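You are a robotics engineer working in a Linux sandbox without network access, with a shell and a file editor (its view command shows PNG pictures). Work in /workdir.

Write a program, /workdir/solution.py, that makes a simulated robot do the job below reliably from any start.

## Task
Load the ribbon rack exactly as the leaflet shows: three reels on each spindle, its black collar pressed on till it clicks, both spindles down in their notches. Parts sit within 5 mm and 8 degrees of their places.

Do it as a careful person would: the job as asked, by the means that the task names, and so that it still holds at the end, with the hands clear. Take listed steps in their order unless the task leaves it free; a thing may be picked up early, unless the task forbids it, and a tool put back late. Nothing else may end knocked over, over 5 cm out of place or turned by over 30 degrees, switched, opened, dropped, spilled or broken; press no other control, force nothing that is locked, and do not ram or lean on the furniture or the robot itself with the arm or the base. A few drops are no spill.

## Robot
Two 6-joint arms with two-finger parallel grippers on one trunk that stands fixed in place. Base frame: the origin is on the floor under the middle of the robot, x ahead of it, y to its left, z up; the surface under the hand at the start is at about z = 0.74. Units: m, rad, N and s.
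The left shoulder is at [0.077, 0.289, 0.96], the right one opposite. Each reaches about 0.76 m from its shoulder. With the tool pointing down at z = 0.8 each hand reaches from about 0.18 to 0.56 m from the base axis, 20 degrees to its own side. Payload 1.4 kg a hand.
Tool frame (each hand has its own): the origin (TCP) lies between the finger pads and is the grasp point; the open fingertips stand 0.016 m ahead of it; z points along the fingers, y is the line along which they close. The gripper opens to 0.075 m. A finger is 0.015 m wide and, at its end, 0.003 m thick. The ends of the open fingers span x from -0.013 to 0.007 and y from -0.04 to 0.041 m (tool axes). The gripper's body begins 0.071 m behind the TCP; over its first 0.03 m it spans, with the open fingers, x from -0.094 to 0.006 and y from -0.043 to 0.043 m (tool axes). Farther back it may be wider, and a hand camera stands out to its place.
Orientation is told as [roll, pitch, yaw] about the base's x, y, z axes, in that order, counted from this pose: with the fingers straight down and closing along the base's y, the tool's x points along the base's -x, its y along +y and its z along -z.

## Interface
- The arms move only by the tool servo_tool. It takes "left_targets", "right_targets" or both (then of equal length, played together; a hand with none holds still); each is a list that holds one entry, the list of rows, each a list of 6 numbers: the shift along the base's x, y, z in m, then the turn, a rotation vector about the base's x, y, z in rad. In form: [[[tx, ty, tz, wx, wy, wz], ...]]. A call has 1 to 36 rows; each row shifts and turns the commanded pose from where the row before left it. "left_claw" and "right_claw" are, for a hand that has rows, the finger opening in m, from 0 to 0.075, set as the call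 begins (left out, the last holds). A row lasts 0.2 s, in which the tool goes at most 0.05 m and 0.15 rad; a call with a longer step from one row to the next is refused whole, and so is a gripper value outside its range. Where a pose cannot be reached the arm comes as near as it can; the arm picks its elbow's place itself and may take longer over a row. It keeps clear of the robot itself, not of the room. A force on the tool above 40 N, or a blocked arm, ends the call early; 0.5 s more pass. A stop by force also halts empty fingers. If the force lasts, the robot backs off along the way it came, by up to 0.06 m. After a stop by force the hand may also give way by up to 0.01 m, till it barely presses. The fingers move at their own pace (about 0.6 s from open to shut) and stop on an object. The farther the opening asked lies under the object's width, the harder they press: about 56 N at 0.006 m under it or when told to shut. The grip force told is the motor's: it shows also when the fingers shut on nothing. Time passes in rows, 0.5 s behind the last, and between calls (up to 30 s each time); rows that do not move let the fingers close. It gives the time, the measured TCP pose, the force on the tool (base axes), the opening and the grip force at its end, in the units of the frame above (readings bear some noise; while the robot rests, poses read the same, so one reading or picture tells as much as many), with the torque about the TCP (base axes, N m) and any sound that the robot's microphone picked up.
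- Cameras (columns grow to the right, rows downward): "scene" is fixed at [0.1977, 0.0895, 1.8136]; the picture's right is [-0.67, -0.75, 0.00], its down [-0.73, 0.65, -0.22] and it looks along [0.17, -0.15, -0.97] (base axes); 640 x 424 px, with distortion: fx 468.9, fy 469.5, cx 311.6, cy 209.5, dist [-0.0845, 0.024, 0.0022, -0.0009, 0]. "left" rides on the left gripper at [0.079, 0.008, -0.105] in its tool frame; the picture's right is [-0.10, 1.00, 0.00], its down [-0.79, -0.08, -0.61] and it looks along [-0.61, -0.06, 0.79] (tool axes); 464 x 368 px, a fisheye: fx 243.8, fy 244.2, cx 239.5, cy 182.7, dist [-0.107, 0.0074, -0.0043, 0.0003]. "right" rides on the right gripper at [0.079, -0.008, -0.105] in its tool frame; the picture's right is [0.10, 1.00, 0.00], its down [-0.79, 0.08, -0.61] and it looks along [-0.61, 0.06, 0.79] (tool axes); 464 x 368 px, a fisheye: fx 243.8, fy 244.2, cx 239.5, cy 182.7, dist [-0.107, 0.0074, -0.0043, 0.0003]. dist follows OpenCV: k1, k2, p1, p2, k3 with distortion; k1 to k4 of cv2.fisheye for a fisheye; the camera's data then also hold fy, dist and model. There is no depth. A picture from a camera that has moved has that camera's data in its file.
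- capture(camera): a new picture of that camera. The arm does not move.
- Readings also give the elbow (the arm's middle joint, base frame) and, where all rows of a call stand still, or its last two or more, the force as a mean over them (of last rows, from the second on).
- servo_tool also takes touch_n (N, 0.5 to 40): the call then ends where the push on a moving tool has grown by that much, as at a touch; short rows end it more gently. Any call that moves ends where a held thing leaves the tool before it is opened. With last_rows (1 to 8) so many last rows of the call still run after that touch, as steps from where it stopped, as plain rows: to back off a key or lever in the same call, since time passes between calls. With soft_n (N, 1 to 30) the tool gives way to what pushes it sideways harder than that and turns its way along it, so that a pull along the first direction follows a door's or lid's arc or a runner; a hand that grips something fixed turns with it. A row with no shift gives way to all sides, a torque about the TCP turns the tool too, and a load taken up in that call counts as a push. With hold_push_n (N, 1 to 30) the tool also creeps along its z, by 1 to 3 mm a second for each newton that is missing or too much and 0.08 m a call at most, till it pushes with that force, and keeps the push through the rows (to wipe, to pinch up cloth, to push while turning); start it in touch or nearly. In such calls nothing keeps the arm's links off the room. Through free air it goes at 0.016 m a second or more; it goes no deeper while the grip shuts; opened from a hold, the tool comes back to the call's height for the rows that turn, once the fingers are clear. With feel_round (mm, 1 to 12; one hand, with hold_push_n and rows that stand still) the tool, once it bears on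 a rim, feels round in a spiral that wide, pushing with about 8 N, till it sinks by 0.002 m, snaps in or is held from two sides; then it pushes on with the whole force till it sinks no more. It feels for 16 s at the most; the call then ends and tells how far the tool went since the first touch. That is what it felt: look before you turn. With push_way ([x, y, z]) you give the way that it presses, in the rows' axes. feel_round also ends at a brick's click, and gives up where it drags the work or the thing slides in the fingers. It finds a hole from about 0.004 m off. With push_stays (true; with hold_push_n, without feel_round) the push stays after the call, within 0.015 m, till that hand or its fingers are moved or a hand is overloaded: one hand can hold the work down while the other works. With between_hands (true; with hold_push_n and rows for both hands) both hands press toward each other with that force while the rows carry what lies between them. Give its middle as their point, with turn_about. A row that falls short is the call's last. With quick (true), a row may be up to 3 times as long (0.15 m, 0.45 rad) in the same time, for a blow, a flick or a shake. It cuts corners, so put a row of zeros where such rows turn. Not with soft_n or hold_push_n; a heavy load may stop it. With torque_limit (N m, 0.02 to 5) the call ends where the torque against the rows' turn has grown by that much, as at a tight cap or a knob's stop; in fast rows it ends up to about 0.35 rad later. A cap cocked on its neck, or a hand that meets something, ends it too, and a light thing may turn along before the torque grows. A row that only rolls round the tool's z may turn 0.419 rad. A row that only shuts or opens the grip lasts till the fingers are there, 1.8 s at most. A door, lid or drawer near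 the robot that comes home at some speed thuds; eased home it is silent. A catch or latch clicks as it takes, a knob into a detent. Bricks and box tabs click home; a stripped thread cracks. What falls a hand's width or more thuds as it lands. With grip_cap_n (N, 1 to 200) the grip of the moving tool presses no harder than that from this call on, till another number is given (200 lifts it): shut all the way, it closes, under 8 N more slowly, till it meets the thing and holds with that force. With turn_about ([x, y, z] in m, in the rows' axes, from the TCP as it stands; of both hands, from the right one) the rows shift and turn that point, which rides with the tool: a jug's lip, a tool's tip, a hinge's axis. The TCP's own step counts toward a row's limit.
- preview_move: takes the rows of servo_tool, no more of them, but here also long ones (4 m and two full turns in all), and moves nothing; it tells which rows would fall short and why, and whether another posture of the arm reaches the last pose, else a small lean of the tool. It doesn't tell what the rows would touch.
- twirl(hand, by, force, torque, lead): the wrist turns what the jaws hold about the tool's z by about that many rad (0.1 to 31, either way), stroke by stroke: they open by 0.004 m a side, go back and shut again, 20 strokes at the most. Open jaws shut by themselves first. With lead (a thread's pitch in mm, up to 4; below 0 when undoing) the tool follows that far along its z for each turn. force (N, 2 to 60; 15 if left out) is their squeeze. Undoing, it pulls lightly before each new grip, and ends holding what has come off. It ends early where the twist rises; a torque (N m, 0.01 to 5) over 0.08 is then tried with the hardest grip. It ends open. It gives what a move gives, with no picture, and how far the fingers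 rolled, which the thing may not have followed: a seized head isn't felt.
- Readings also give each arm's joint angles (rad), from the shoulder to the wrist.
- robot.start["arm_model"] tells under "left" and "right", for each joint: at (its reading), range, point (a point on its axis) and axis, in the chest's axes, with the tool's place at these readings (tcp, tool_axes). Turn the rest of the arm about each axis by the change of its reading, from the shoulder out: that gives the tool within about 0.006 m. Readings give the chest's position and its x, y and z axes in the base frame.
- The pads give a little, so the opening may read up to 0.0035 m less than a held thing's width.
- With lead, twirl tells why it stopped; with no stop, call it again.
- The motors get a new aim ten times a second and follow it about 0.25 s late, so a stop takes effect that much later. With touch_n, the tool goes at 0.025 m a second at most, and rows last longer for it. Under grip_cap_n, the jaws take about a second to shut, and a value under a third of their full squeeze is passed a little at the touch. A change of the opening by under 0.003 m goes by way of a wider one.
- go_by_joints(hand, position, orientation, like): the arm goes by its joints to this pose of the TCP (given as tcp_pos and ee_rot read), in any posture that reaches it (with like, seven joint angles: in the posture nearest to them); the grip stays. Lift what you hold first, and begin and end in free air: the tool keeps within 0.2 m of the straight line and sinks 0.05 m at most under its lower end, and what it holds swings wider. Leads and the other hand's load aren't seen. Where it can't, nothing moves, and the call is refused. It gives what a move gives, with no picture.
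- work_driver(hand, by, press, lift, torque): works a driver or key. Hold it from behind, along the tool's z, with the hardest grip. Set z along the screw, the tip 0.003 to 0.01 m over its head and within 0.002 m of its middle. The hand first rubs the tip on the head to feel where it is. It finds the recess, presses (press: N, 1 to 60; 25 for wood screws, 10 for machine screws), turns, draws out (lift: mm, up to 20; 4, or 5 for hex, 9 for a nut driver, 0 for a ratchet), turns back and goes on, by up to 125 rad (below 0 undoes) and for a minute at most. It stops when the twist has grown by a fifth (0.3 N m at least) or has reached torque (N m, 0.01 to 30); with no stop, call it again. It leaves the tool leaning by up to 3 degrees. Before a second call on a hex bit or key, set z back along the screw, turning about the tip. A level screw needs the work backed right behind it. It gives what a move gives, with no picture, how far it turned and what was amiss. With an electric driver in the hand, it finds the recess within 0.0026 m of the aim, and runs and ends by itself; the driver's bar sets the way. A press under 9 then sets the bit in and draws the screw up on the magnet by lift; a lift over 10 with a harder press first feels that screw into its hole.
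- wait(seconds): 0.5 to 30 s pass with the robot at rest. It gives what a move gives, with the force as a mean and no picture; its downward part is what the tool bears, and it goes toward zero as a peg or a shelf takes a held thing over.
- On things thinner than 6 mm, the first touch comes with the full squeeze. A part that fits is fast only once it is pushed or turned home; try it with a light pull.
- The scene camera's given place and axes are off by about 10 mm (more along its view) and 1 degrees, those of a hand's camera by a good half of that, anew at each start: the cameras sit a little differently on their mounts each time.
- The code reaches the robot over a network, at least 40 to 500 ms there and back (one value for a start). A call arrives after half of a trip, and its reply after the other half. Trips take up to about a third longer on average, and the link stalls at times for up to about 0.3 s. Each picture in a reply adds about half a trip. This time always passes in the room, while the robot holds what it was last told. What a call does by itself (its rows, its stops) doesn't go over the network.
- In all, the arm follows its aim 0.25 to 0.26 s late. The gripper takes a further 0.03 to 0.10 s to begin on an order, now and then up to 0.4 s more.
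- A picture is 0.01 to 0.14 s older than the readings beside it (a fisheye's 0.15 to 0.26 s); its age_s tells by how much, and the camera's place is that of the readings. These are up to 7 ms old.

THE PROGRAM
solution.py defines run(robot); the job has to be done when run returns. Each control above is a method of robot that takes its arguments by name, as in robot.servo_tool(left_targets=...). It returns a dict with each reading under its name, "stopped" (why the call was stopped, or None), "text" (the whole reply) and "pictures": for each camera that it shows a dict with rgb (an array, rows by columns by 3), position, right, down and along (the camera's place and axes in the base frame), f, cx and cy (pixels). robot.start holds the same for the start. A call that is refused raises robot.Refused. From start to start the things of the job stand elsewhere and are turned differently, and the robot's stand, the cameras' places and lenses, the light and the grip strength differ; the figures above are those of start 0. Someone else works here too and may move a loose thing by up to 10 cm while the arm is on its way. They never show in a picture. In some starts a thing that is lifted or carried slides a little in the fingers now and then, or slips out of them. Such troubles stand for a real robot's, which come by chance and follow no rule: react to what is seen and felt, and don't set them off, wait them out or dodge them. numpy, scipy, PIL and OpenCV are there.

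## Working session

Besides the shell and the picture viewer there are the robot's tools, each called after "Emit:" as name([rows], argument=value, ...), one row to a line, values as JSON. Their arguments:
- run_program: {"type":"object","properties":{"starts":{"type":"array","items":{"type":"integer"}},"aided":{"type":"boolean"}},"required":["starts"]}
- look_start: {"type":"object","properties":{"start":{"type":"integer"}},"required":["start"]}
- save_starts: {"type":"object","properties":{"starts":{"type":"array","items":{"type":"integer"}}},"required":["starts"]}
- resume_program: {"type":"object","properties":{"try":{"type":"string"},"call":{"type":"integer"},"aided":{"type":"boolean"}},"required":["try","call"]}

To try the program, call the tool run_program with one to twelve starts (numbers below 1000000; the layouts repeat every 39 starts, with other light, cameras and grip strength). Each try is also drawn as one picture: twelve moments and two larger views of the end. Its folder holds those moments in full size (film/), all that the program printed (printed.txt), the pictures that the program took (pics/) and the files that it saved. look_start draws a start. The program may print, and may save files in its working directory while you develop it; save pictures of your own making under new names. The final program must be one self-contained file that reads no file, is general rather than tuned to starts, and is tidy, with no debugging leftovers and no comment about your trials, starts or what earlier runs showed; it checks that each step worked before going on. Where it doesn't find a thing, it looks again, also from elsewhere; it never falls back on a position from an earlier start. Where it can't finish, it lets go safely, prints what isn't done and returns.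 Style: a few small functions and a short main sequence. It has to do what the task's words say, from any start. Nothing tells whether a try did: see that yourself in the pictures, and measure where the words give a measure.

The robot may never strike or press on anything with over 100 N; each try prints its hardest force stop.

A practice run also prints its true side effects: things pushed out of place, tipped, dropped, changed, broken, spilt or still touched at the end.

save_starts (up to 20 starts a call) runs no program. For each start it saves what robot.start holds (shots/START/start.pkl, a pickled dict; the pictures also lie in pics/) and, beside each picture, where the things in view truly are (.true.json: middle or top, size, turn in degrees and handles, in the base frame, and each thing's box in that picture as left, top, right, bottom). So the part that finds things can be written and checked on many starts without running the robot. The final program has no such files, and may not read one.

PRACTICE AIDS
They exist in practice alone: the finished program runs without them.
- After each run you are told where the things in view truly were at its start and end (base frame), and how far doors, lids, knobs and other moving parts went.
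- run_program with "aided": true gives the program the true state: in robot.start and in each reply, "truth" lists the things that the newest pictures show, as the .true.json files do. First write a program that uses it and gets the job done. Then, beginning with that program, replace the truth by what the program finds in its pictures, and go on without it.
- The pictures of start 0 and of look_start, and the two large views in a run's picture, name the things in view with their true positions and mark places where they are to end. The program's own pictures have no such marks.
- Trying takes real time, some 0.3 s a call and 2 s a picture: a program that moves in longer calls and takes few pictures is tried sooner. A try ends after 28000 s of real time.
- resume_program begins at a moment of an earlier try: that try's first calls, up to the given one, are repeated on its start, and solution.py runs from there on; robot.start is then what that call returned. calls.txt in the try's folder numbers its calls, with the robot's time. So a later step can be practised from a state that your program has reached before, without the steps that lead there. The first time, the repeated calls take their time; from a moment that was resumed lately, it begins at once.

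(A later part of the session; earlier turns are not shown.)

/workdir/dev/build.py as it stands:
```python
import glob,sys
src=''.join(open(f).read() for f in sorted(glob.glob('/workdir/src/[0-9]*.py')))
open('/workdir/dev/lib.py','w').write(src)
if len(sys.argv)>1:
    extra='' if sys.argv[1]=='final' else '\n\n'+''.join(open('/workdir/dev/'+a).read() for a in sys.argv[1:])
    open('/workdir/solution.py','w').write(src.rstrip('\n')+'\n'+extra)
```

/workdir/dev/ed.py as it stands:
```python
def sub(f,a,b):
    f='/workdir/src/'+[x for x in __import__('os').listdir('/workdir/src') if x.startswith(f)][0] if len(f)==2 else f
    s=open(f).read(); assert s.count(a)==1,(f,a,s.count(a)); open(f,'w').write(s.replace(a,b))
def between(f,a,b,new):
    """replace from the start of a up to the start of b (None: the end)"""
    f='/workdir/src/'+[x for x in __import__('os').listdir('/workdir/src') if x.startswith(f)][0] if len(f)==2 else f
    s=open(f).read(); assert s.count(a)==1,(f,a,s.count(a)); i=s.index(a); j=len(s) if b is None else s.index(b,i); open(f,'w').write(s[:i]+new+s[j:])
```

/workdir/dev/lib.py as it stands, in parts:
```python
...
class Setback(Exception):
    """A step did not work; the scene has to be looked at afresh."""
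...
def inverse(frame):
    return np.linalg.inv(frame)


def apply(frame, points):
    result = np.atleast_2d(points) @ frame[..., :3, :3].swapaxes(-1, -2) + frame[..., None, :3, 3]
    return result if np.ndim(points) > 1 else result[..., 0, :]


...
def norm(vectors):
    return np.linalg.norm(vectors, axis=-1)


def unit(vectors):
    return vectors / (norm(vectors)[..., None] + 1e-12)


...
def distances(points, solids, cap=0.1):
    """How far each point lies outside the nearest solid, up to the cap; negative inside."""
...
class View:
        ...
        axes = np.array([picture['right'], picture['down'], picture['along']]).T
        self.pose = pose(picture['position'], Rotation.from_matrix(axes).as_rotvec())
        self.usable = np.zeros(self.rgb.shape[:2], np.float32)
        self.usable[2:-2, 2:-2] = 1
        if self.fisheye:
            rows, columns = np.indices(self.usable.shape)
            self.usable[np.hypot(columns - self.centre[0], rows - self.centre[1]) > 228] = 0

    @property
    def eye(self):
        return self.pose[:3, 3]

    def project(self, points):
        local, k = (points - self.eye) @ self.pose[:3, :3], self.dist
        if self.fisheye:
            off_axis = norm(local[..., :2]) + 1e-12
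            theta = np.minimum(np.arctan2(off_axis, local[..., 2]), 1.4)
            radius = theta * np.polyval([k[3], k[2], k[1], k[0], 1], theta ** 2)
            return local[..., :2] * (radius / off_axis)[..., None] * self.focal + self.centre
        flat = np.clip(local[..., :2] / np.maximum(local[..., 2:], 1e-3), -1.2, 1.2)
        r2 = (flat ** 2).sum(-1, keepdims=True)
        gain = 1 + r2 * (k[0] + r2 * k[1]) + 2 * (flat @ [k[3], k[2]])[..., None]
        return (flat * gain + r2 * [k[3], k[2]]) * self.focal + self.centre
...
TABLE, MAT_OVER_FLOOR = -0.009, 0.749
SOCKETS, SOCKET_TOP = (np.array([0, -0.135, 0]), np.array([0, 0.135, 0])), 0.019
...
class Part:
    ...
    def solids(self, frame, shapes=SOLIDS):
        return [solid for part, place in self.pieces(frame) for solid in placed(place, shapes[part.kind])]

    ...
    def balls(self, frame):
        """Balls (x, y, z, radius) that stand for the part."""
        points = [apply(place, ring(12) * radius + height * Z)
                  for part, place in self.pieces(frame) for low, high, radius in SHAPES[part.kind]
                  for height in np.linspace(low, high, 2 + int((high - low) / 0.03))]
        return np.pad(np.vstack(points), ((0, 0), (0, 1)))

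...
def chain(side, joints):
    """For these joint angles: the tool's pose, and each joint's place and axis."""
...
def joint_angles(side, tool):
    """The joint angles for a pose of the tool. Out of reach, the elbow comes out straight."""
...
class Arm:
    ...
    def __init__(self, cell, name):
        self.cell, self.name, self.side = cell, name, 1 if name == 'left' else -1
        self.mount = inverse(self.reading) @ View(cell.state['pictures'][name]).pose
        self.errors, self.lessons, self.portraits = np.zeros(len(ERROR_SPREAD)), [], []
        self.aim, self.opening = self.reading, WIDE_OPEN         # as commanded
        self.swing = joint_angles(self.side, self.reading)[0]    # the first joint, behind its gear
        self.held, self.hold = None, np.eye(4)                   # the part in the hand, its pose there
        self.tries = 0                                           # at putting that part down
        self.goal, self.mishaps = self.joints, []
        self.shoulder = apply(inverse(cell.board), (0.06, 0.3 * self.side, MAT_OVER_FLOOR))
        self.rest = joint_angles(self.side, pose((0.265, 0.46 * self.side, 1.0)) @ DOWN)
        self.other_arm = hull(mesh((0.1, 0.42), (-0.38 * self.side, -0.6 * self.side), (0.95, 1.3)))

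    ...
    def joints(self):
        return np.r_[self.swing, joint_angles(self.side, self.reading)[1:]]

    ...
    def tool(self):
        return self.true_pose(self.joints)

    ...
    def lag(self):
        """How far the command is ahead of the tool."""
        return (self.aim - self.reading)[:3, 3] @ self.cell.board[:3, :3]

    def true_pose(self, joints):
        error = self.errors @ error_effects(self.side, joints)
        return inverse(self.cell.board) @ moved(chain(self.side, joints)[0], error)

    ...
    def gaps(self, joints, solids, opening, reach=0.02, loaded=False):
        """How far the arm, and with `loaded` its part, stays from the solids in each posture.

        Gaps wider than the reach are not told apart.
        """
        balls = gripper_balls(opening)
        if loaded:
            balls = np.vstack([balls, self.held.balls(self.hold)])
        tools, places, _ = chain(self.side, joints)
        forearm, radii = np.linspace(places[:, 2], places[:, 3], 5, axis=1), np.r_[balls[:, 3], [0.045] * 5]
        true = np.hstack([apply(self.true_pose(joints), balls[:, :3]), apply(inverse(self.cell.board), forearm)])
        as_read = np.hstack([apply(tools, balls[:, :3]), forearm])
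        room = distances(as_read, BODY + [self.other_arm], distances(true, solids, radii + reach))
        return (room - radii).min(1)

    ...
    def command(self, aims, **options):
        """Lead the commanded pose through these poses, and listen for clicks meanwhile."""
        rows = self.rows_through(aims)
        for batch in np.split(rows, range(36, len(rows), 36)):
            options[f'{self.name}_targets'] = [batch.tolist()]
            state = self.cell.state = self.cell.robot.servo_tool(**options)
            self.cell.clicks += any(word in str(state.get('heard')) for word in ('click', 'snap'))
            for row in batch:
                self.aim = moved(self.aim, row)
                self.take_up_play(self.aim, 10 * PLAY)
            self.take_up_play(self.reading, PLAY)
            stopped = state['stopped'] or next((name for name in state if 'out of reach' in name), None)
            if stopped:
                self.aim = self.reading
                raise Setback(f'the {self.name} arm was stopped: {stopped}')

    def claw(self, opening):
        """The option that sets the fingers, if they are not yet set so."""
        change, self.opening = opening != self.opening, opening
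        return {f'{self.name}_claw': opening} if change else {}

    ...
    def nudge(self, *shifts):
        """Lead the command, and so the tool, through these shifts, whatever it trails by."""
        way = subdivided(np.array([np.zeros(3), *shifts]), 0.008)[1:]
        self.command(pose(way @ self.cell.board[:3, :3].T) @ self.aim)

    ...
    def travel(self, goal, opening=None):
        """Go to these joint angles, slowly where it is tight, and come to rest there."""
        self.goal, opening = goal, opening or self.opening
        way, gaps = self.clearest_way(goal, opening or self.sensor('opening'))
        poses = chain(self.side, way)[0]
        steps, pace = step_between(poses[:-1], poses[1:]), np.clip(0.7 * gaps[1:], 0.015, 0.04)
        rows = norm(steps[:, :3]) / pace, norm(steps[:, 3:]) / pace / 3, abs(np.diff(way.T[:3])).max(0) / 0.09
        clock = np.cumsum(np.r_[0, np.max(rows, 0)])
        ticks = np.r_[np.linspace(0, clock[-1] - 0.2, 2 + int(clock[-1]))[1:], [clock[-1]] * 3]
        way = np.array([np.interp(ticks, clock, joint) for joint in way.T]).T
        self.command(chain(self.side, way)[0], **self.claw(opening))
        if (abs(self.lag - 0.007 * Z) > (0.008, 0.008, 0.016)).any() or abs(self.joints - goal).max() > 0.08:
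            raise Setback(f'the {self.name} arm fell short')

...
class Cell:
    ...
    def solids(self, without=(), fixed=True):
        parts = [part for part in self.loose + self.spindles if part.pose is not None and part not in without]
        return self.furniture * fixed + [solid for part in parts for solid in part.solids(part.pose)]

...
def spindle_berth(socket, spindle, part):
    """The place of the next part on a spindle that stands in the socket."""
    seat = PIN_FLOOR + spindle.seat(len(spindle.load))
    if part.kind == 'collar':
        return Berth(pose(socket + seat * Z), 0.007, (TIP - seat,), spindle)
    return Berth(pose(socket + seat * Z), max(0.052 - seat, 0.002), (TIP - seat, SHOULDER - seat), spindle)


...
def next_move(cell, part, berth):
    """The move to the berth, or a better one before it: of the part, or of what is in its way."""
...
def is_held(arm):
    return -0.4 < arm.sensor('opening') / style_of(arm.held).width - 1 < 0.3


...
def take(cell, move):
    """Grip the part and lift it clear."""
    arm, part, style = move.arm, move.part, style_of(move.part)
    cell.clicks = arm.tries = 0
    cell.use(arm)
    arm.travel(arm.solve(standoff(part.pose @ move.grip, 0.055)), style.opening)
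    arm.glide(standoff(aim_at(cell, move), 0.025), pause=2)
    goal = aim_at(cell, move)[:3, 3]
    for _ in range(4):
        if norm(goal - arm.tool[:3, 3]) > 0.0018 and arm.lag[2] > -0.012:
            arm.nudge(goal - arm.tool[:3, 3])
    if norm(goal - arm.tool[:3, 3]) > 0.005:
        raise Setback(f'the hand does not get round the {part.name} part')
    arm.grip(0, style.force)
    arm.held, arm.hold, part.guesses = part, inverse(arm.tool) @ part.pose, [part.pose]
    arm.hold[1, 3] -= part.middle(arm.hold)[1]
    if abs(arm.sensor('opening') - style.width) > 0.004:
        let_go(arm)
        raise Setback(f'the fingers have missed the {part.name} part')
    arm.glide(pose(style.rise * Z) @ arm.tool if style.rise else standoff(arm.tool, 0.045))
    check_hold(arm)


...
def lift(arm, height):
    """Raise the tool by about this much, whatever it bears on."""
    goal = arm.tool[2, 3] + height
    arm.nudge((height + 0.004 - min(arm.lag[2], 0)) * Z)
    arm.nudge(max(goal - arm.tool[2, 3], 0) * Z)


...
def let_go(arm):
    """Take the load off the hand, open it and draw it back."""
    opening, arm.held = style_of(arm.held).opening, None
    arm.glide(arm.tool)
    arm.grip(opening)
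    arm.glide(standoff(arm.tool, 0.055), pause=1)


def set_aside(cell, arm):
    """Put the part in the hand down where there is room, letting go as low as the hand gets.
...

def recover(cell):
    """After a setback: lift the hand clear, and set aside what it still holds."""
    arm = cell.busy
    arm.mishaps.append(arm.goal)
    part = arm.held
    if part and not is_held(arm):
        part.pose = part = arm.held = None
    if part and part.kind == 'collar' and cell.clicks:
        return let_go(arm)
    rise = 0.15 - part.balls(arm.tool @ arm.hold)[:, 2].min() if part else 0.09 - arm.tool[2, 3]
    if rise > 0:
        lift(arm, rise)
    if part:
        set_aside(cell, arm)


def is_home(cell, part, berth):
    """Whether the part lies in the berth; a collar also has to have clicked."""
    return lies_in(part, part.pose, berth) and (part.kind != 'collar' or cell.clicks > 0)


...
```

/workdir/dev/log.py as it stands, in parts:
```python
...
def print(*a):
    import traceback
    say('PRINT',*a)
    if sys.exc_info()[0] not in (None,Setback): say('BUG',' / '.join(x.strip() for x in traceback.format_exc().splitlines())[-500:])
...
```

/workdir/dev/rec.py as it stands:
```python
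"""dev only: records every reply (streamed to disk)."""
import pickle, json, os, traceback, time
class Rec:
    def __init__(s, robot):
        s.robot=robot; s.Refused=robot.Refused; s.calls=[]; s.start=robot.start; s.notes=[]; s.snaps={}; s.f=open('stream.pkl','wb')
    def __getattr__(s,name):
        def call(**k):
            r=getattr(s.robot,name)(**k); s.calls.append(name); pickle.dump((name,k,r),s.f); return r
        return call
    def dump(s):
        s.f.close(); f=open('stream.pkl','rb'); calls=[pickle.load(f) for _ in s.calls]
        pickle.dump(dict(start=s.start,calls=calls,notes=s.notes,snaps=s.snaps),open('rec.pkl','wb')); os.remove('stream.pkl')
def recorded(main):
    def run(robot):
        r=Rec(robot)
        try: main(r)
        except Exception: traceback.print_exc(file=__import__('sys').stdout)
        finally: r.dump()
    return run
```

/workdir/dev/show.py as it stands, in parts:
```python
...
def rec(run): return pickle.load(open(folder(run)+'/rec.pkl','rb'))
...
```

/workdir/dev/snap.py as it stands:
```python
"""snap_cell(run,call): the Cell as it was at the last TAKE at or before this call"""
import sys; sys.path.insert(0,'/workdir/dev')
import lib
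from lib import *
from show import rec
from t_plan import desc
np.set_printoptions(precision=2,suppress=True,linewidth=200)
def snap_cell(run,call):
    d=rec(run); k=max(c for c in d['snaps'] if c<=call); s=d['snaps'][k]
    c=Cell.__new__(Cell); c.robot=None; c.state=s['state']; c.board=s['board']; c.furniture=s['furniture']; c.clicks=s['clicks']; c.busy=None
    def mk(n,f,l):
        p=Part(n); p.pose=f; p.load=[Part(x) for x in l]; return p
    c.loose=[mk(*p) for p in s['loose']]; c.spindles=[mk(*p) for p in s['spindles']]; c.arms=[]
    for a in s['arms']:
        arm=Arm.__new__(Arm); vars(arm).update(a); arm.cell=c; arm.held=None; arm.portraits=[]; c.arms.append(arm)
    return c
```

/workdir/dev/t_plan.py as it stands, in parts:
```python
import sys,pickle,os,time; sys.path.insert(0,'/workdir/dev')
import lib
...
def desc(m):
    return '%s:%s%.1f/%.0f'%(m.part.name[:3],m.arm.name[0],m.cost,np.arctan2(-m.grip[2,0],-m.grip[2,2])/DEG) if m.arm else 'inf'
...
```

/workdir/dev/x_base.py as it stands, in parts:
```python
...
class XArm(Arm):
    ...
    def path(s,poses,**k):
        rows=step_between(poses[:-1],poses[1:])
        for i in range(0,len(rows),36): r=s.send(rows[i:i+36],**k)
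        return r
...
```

View /workdir/view/m.png

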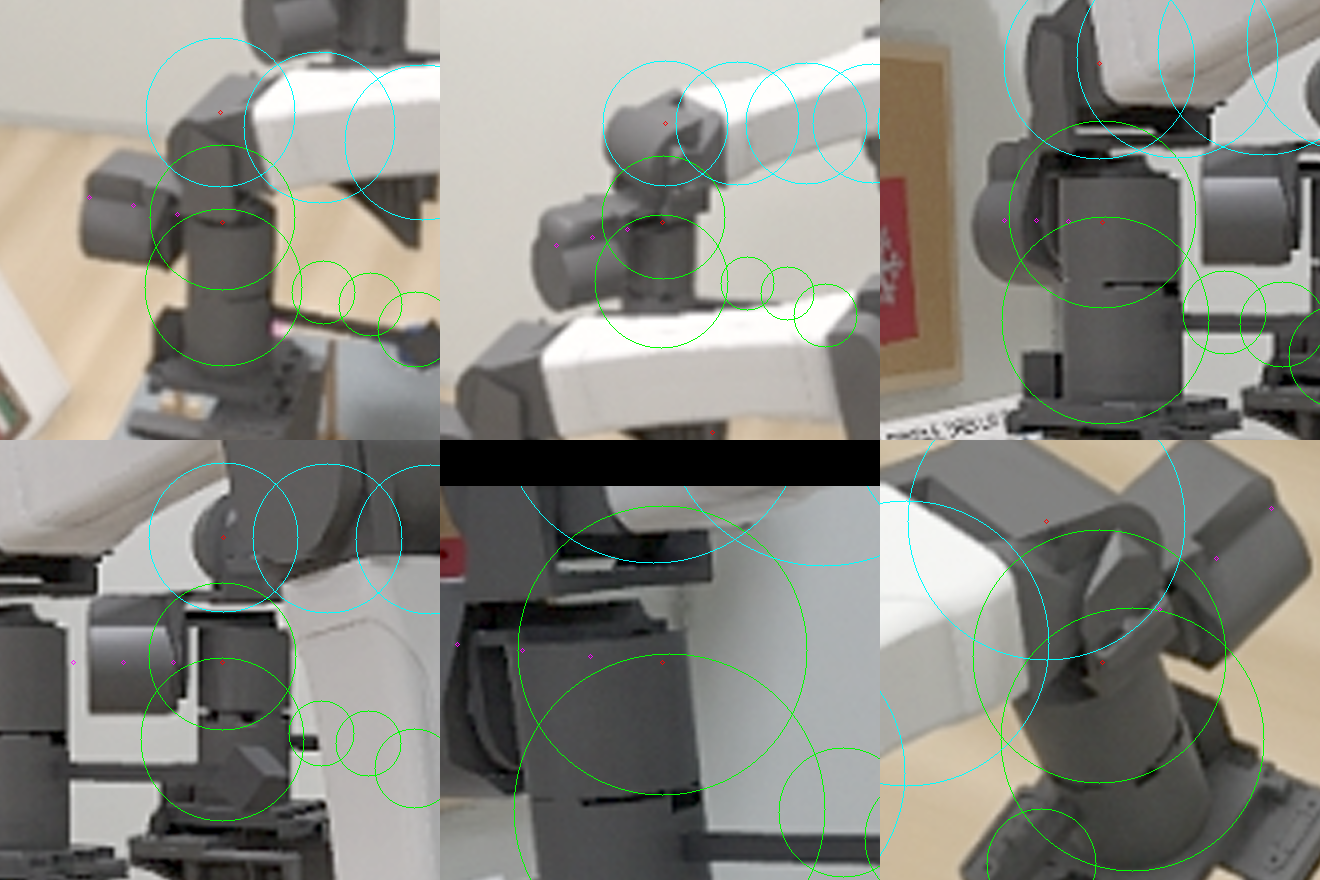

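```bash
cd /workdir && cat > /tmp/e7.py <<'EOF'
import sys; sys.path.insert(0,'/workdir/dev')
from ed import *
between('07',"        tools, places, _ = chain(self.side, joints)","        room = distances(as_read",'''        tools, places, axes = chain(self.side, joints)
        forearm = np.linspace(places[:, 2], places[:, 3], 5, axis=1)
        wrist_motor = places[:, 4:5] + self.side * axes[:, 4:5] * [[0.045], [0.068]]
        radii = np.r_[balls[:, 3], [0.045] * 5, [0.04] * 2]
        as_read = np.hstack([apply(tools, balls[:, :3]), forearm, wrist_motor])
        true = apply(self.true_pose(joints) @ inverse(tools), as_read)
''')
between('07',"            stopped = state['stopped'] or","    def claw(",'''            if state['stopped'] or any('out of reach' in remark for remark in state):
                self.aim = self.reading
                raise Setback(f"the {self.name} arm was stopped: {state['stopped'] or 'out of reach'}")
            if any('leant' in remark for remark in state):
                raise Setback(f'the {self.name} arm has touched something')

''')
sub('07','''    def true_pose(self, joints):''','''    @property
    def is_off(self):
        """Whether the tool is farther from its command than friction and weight account for."""
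        return (abs(self.lag - 0.007 * Z) > (0.008, 0.008, 0.016)).any() \\
            or abs(self.joints - joint_angles(self.side, self.aim)).max() > 0.08

    def true_pose(self, joints):''')
sub('07',"        if (abs(self.lag - 0.007 * Z) > (0.008, 0.008, 0.016)).any() or abs(self.joints - goal).max() > 0.08:\n","        if self.is_off:\n")
sub('07',"        self.rest = joint_angles(","        self.easy_place = apply(inverse(cell.board), (0.4, 0.2 * self.side, MAT_OVER_FLOOR))\n        self.rest = joint_angles(")
between('10',"def recover(","def is_home(",'''def get_clear(arm):
    """Lift the hand over all things. Where it is hemmed in, shift it for the next try."""
    rise = 0.15 - arm.held.balls(arm.tool @ arm.hold)[:, 2].min() if arm.held else 0.09 - arm.tool[2, 3]
    try:
        lift(arm, max(rise, 0.01))
    except Setback:
        arm.nudge(0.015 * unit((arm.easy_place - arm.tool[:3, 3]) * [1, 1, 0]))
        raise
    if arm.is_off:                               # in free air, the command is where the tool is
        arm.aim = arm.reading


def recover(cell):
    """After a setback: lift the hand clear, and set aside what it still holds."""
    arm = cell.busy
    arm.mishaps.append(arm.goal)
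    if arm.held and not is_held(arm):
        arm.held.pose = arm.held = None
    if arm.held and arm.held.kind == 'collar' and cell.clicks:
        let_go(arm)
    get_clear(arm)
    if arm.held:
        set_aside(cell, arm)


''')
sub('10',"and arm.lag[2] > -0.012:\n            arm.nudge(goal","and max(norm(arm.lag[:2]), -arm.lag[2]) < 0.012:\n            arm.nudge(goal")
EOF
python3 /tmp/e7.py; python3 dev/build.py; cat > /tmp/t3.py <<'EOF'
import sys; sys.path.insert(0,'/workdir/dev')
from lib import *
from show import rec
from snap import snap_cell
from t_plan import desc
np.set_printoptions(precision=4,suppress=True,linewidth=200)
d=rec('32/141'); c=snap_cell('32/141',170); a=c.arms[1]; sp=c.spindles[-1]; st=c.state
for k in (166,168,170,171,172):
    c.state=d['calls'][k-1][2]; a.swing=joint_angles(-1,a.reading)[0]
    print(k,'gap to the standing spindle',a.gaps(a.joints[None],sp.solids(sp.pose),.075,.05), a.gaps(a.joints[None],[],.075,.05))
c.state=st
blue=[p for p in c.loose if p.name=='blue'][0]
print(desc(next_move(c,blue,spindle_berth(SOCKETS[0],sp,blue))))
EOF
python3 /tmp/t3.py
```

```text
166 gap to the standing spindle [0.0181] [0.0181]
168 gap to the standing spindle [0.0001] [0.0155]
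170 gap to the standing spindle [-0.0023] [0.017]
171 gap to the standing spindle [-0.0038] [0.0137]
172 gap to the standing spindle [0.0004] [0.0004]
blu:r2.8/-30
```

```bash
cd /workdir && cat > /tmp/e8.py <<'EOF'
import sys; sys.path.insert(0,'/workdir/dev')
from ed import *
sub('10',"        lift(arm, max(rise, 0.01))\n","        if rise > 0:\n            lift(arm, rise)\n")
sub('10',"        arm.held.pose = arm.held = None\n","        arm.held.pose, arm.held = None, None\n")
EOF
python3 /tmp/e8.py; python3 dev/build.py log.py; ls shots/*/views.pkl | wc -l; export OMP_NUM_THREADS=1 OPENBLAS_NUM_THREADS=1; (python3 dev/dry.py "range(0,39,2)" > /tmp/dry0.txt 2>&1 & python3 dev/dry.py "range(1,39,2)" > /tmp/dry1.txt 2>&1; wait)
```

```text
38
Still running in the background as job /tmp/bash_jobs.1000/bec01e432588 (pid 15015).
```

```bash
cd /workdir; cat /tmp/bash_jobs.1000/bec01e432588/rc 2>/dev/null; pgrep -af dry.py; cat /tmp/dry0.txt /tmp/dry1.txt | sort -n | sed -E 's/ [a-z]{3}:[lr][012]\.[0-9]\/-?[0-9]+/./g' | cut -c1-250
```

```text
0 views 8................ | calls 243 sim 452s slack 0.12 cpu 45s
1 views 8 gre:r4.4/-10 col:r3.1/0. red:r3.4/-20. whi:l3.8/0...... yel:r3.8/-10. col:l3.0/30.. | calls 254 sim 477s slack 0.05 cpu 289s
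2 views 8 pin:l5.8/30 col:r3.1/10............ | calls 226 sim 444s slack 0.05 cpu 77s
3 views 8 blu:r4.4/-10............ | calls 207 sim 398s slack 0.06 cpu 161s
4 views 8............. | calls 213 sim 412s slack 0.05 cpu 59s
5 views 8 spi:r6.0/120............ | calls 214 sim 427s slack 0.05 cpu 107s
6 views 8 col:r3.6/35........ blu:r3.3/-20..... | calls 232 sim 448s slack 0.05 cpu 167s
7 views 8... gre:l3.3/-20........... | calls 238 sim 464s slack 0.05 cpu 67s
8 views 8 yel:r4.5/-10....... blu:r3.6/-20..... | calls 221 sim 419s slack 0.05 cpu 180s
9 views 8 blu:r3.8/0................ | calls 266 sim 523s slack 0.09 cpu 78s
10 views 8 col:l9.4/-45............ | calls 215 sim 418s slack 0.06 cpu 231s
11 views 8......... pin:r4.3/-10.. | calls 200 sim 405s slack 0.05 cpu 143s
12 views 8............. | calls 211 sim 413s slack 0.07 cpu 58s
13 views 8 yel:r4.2/40............ | calls 204 sim 376s slack 0.06 cpu 43s
14 views 8... gre:l3.9/-10...... col:r4.9/-55.. | calls 209 sim 408s slack 0.05 cpu 228s
15 views 8.. whi:l3.9/-20..... blu:r3.3/-20... col:r5.5/-40.. | calls 234 sim 441s slack 0.07 cpu 176s
16 views 8............... | calls 234 sim 431s slack 0.08 cpu 36s
17 views 8.............. | calls 225 sim 424s slack 0.06 cpu 39s
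18 views 8 blu:r3.4/50.. red:r4.1/30... col:r4.5/45......... spi:l3.3/60. | calls 324 sim 611s slack 0.05 cpu 76s
19 views 8.. whi:l4.1/30. gre:l3.6/20. col:r3.0/40.... yel:l4.3/20..... | calls 261 sim 506s slack 0.09 cpu 46s
21 views 8................ | calls 252 sim 493s slack 0.12 cpu 51s
22 views 8.. red:r3.1/10. whi:l3.6/40........ pin:r3.3/40... | calls 259 sim 483s slack 0.05 cpu 54s
24 views 8... gre:r3.7/-10... blu:r3.4/-20... col:l3.3/-30.. | calls 223 sim 426s slack 0.05 cpu 244s
25 views 8 pin:r4.6/-10 col:r4.4/40.. whi:r4.5/-15. gre:l3.1/10......... | calls 241 sim 458s slack 0.05 cpu 270s
26 views 8............. | calls 209 sim 394s slack 0.06 cpu 71s
27 views 8.. whi:l3.5/20. gre:l3.5/20......... | calls 224 sim 433s slack 0.09 cpu 47s
28 views 8......... pin:r3.4/40... | calls 209 sim 393s slack 0.10 cpu 42s
29 views 8. gre:l4.9/-10.......... col:l3.3/-10. | calls 226 sim 449s slack 0.05 cpu 185s
30 views 8 whi:l4.8/-10.......... col:l4.4/-30.. | calls 226 sim 446s slack 0.05 cpu 141s
31 views 8.. whi:l3.4/-20......... col:r4.4/-20.. | calls 232 sim 446s slack 0.05 cpu 74s
32 views 8. red:r3.4/-20......... col:l4.6/-30.. | calls 223 sim 433s slack 0.05 cpu 96s
33 views 8 col:r12.2/-40......... yel:l3.7/20.... | calls 232 sim 443s slack 0.05 cpu 170s
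34 views 8.... col:r4.2/-50........ | calls 214 sim 421s slack 0.05 cpu 106s
35 views 8 col:l4.3/20............. | calls 220 sim 423s slack 0.06 cpu 36s
36 views 8 whi:l6.2/45........... pin:r3.3/30.... | calls 264 sim 516s slack 0.09 cpu 69s
38 views 8. red:r3.8/40...... spi:l5.6/120....... | calls 247 sim 470s slack 0.05 cpu 136s
```

```bash
cd /workdir && ls -d shots/{20,23,37}/views.pkl; sleep 60; tail -2 /tmp/dry1.txt | cut -c1-400; grep -c . /tmp/dry0.txt /tmp/dry1.txt; grep -h '\*\*' /tmp/dry[01].txt | cut -c1-300; grep -h "^10 \|^33 " /tmp/dry[01].txt; grep -h TAKE runs/029_start127/log.txt runs/026_start111/log.txt | awk '$8>3' | cut -c1-150; pgrep -af dry.py
```

```text
shots/37/views.pkl
35 views 8 col:l4.3/20 spi:r0.4/20 red:r0.1/10 whi:r0.0/10 gre:r0.9/20 col:r0.1/10 spi:r1.1/-40 spi:r0.6/30 blu:r0.1/10 yel:l1.6/10 yel:r0.0/10 pin:r0.0/10 col:r0.7/0 spi:r0.8/-50 | calls 220 sim 423s slack 0.06 cpu 36s
37 views 8 spi:r0.0/10 red:r0.1/10 whi:r0.5/10 gre:l0.6/20 col:r0.0/10 spi:r1.0/-50 spi:l3.1/-45 blu:r0.5/20 yel:l0.7/20 pin:r0.1/10 col:l1.0/20 spi:r0.9/-60 | calls 201 sim 390s slack 0.06 cpu 165s
/tmp/dry0.txt:19
/tmp/dry1.txt:18
10 views 8 col:l9.4/-45 spi:r0.0/10 red:r0.1/10 whi:l0.6/20 gre:l0.7/20 col:r0.0/10 spi:r1.0/-50 spi:l0.3/20 blu:r0.8/0 yel:l1.5/20 pin:r0.0/10 col:l1.1/20 spi:r0.8/-60 | calls 215 sim 418s slack 0.06 cpu 231s
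33 views 8 col:r12.2/-40 spi:r0.1/20 red:r2.7/20 whi:r1.1/20 gre:l2.9/20 gre:r0.9/20 col:r2.3/-10 spi:r1.1/-40 spi:r0.1/20 blu:r0.2/10 yel:l3.7/20 yel:r1.2/10 pin:r0.9/10 col:r0.2/10 spi:r0.8/-50 | calls 232 sim 443s slack 0.05 cpu 170s
  18    35s TAKE collar by right cost 6.2 lean -45 from [-151.7  -20.1   -1.3] to [  86.3 -249.8    8. ]
  18    32s TAKE collar by left cost 13.7 lean -45 from [-154.    78.3   -2.3] to [ -5.  234.9   7.2]
 125   229s TAKE green by left cost 3.1 lean 20 from [145.2 129.9  -0.1] to [-113.7   73.4    0. ]ls: cannot access 'shots/20/views.pkl': No such file or directory
ls: cannot access 'shots/23/views.pkl': No such file or directory
```

```bash
cd /workdir && cp -r src bak/src_12 && python3 dev/build.py log.py && wc -l solution.py && tail -5 /tmp/bash_jobs.1000/bec01e432588/stdout && cat dev/maxset.txt && ls runs | tail -3
```

```text
1819 solution.py
38
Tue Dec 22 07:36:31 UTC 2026
14
032_start144
032_start145
032_start146
```

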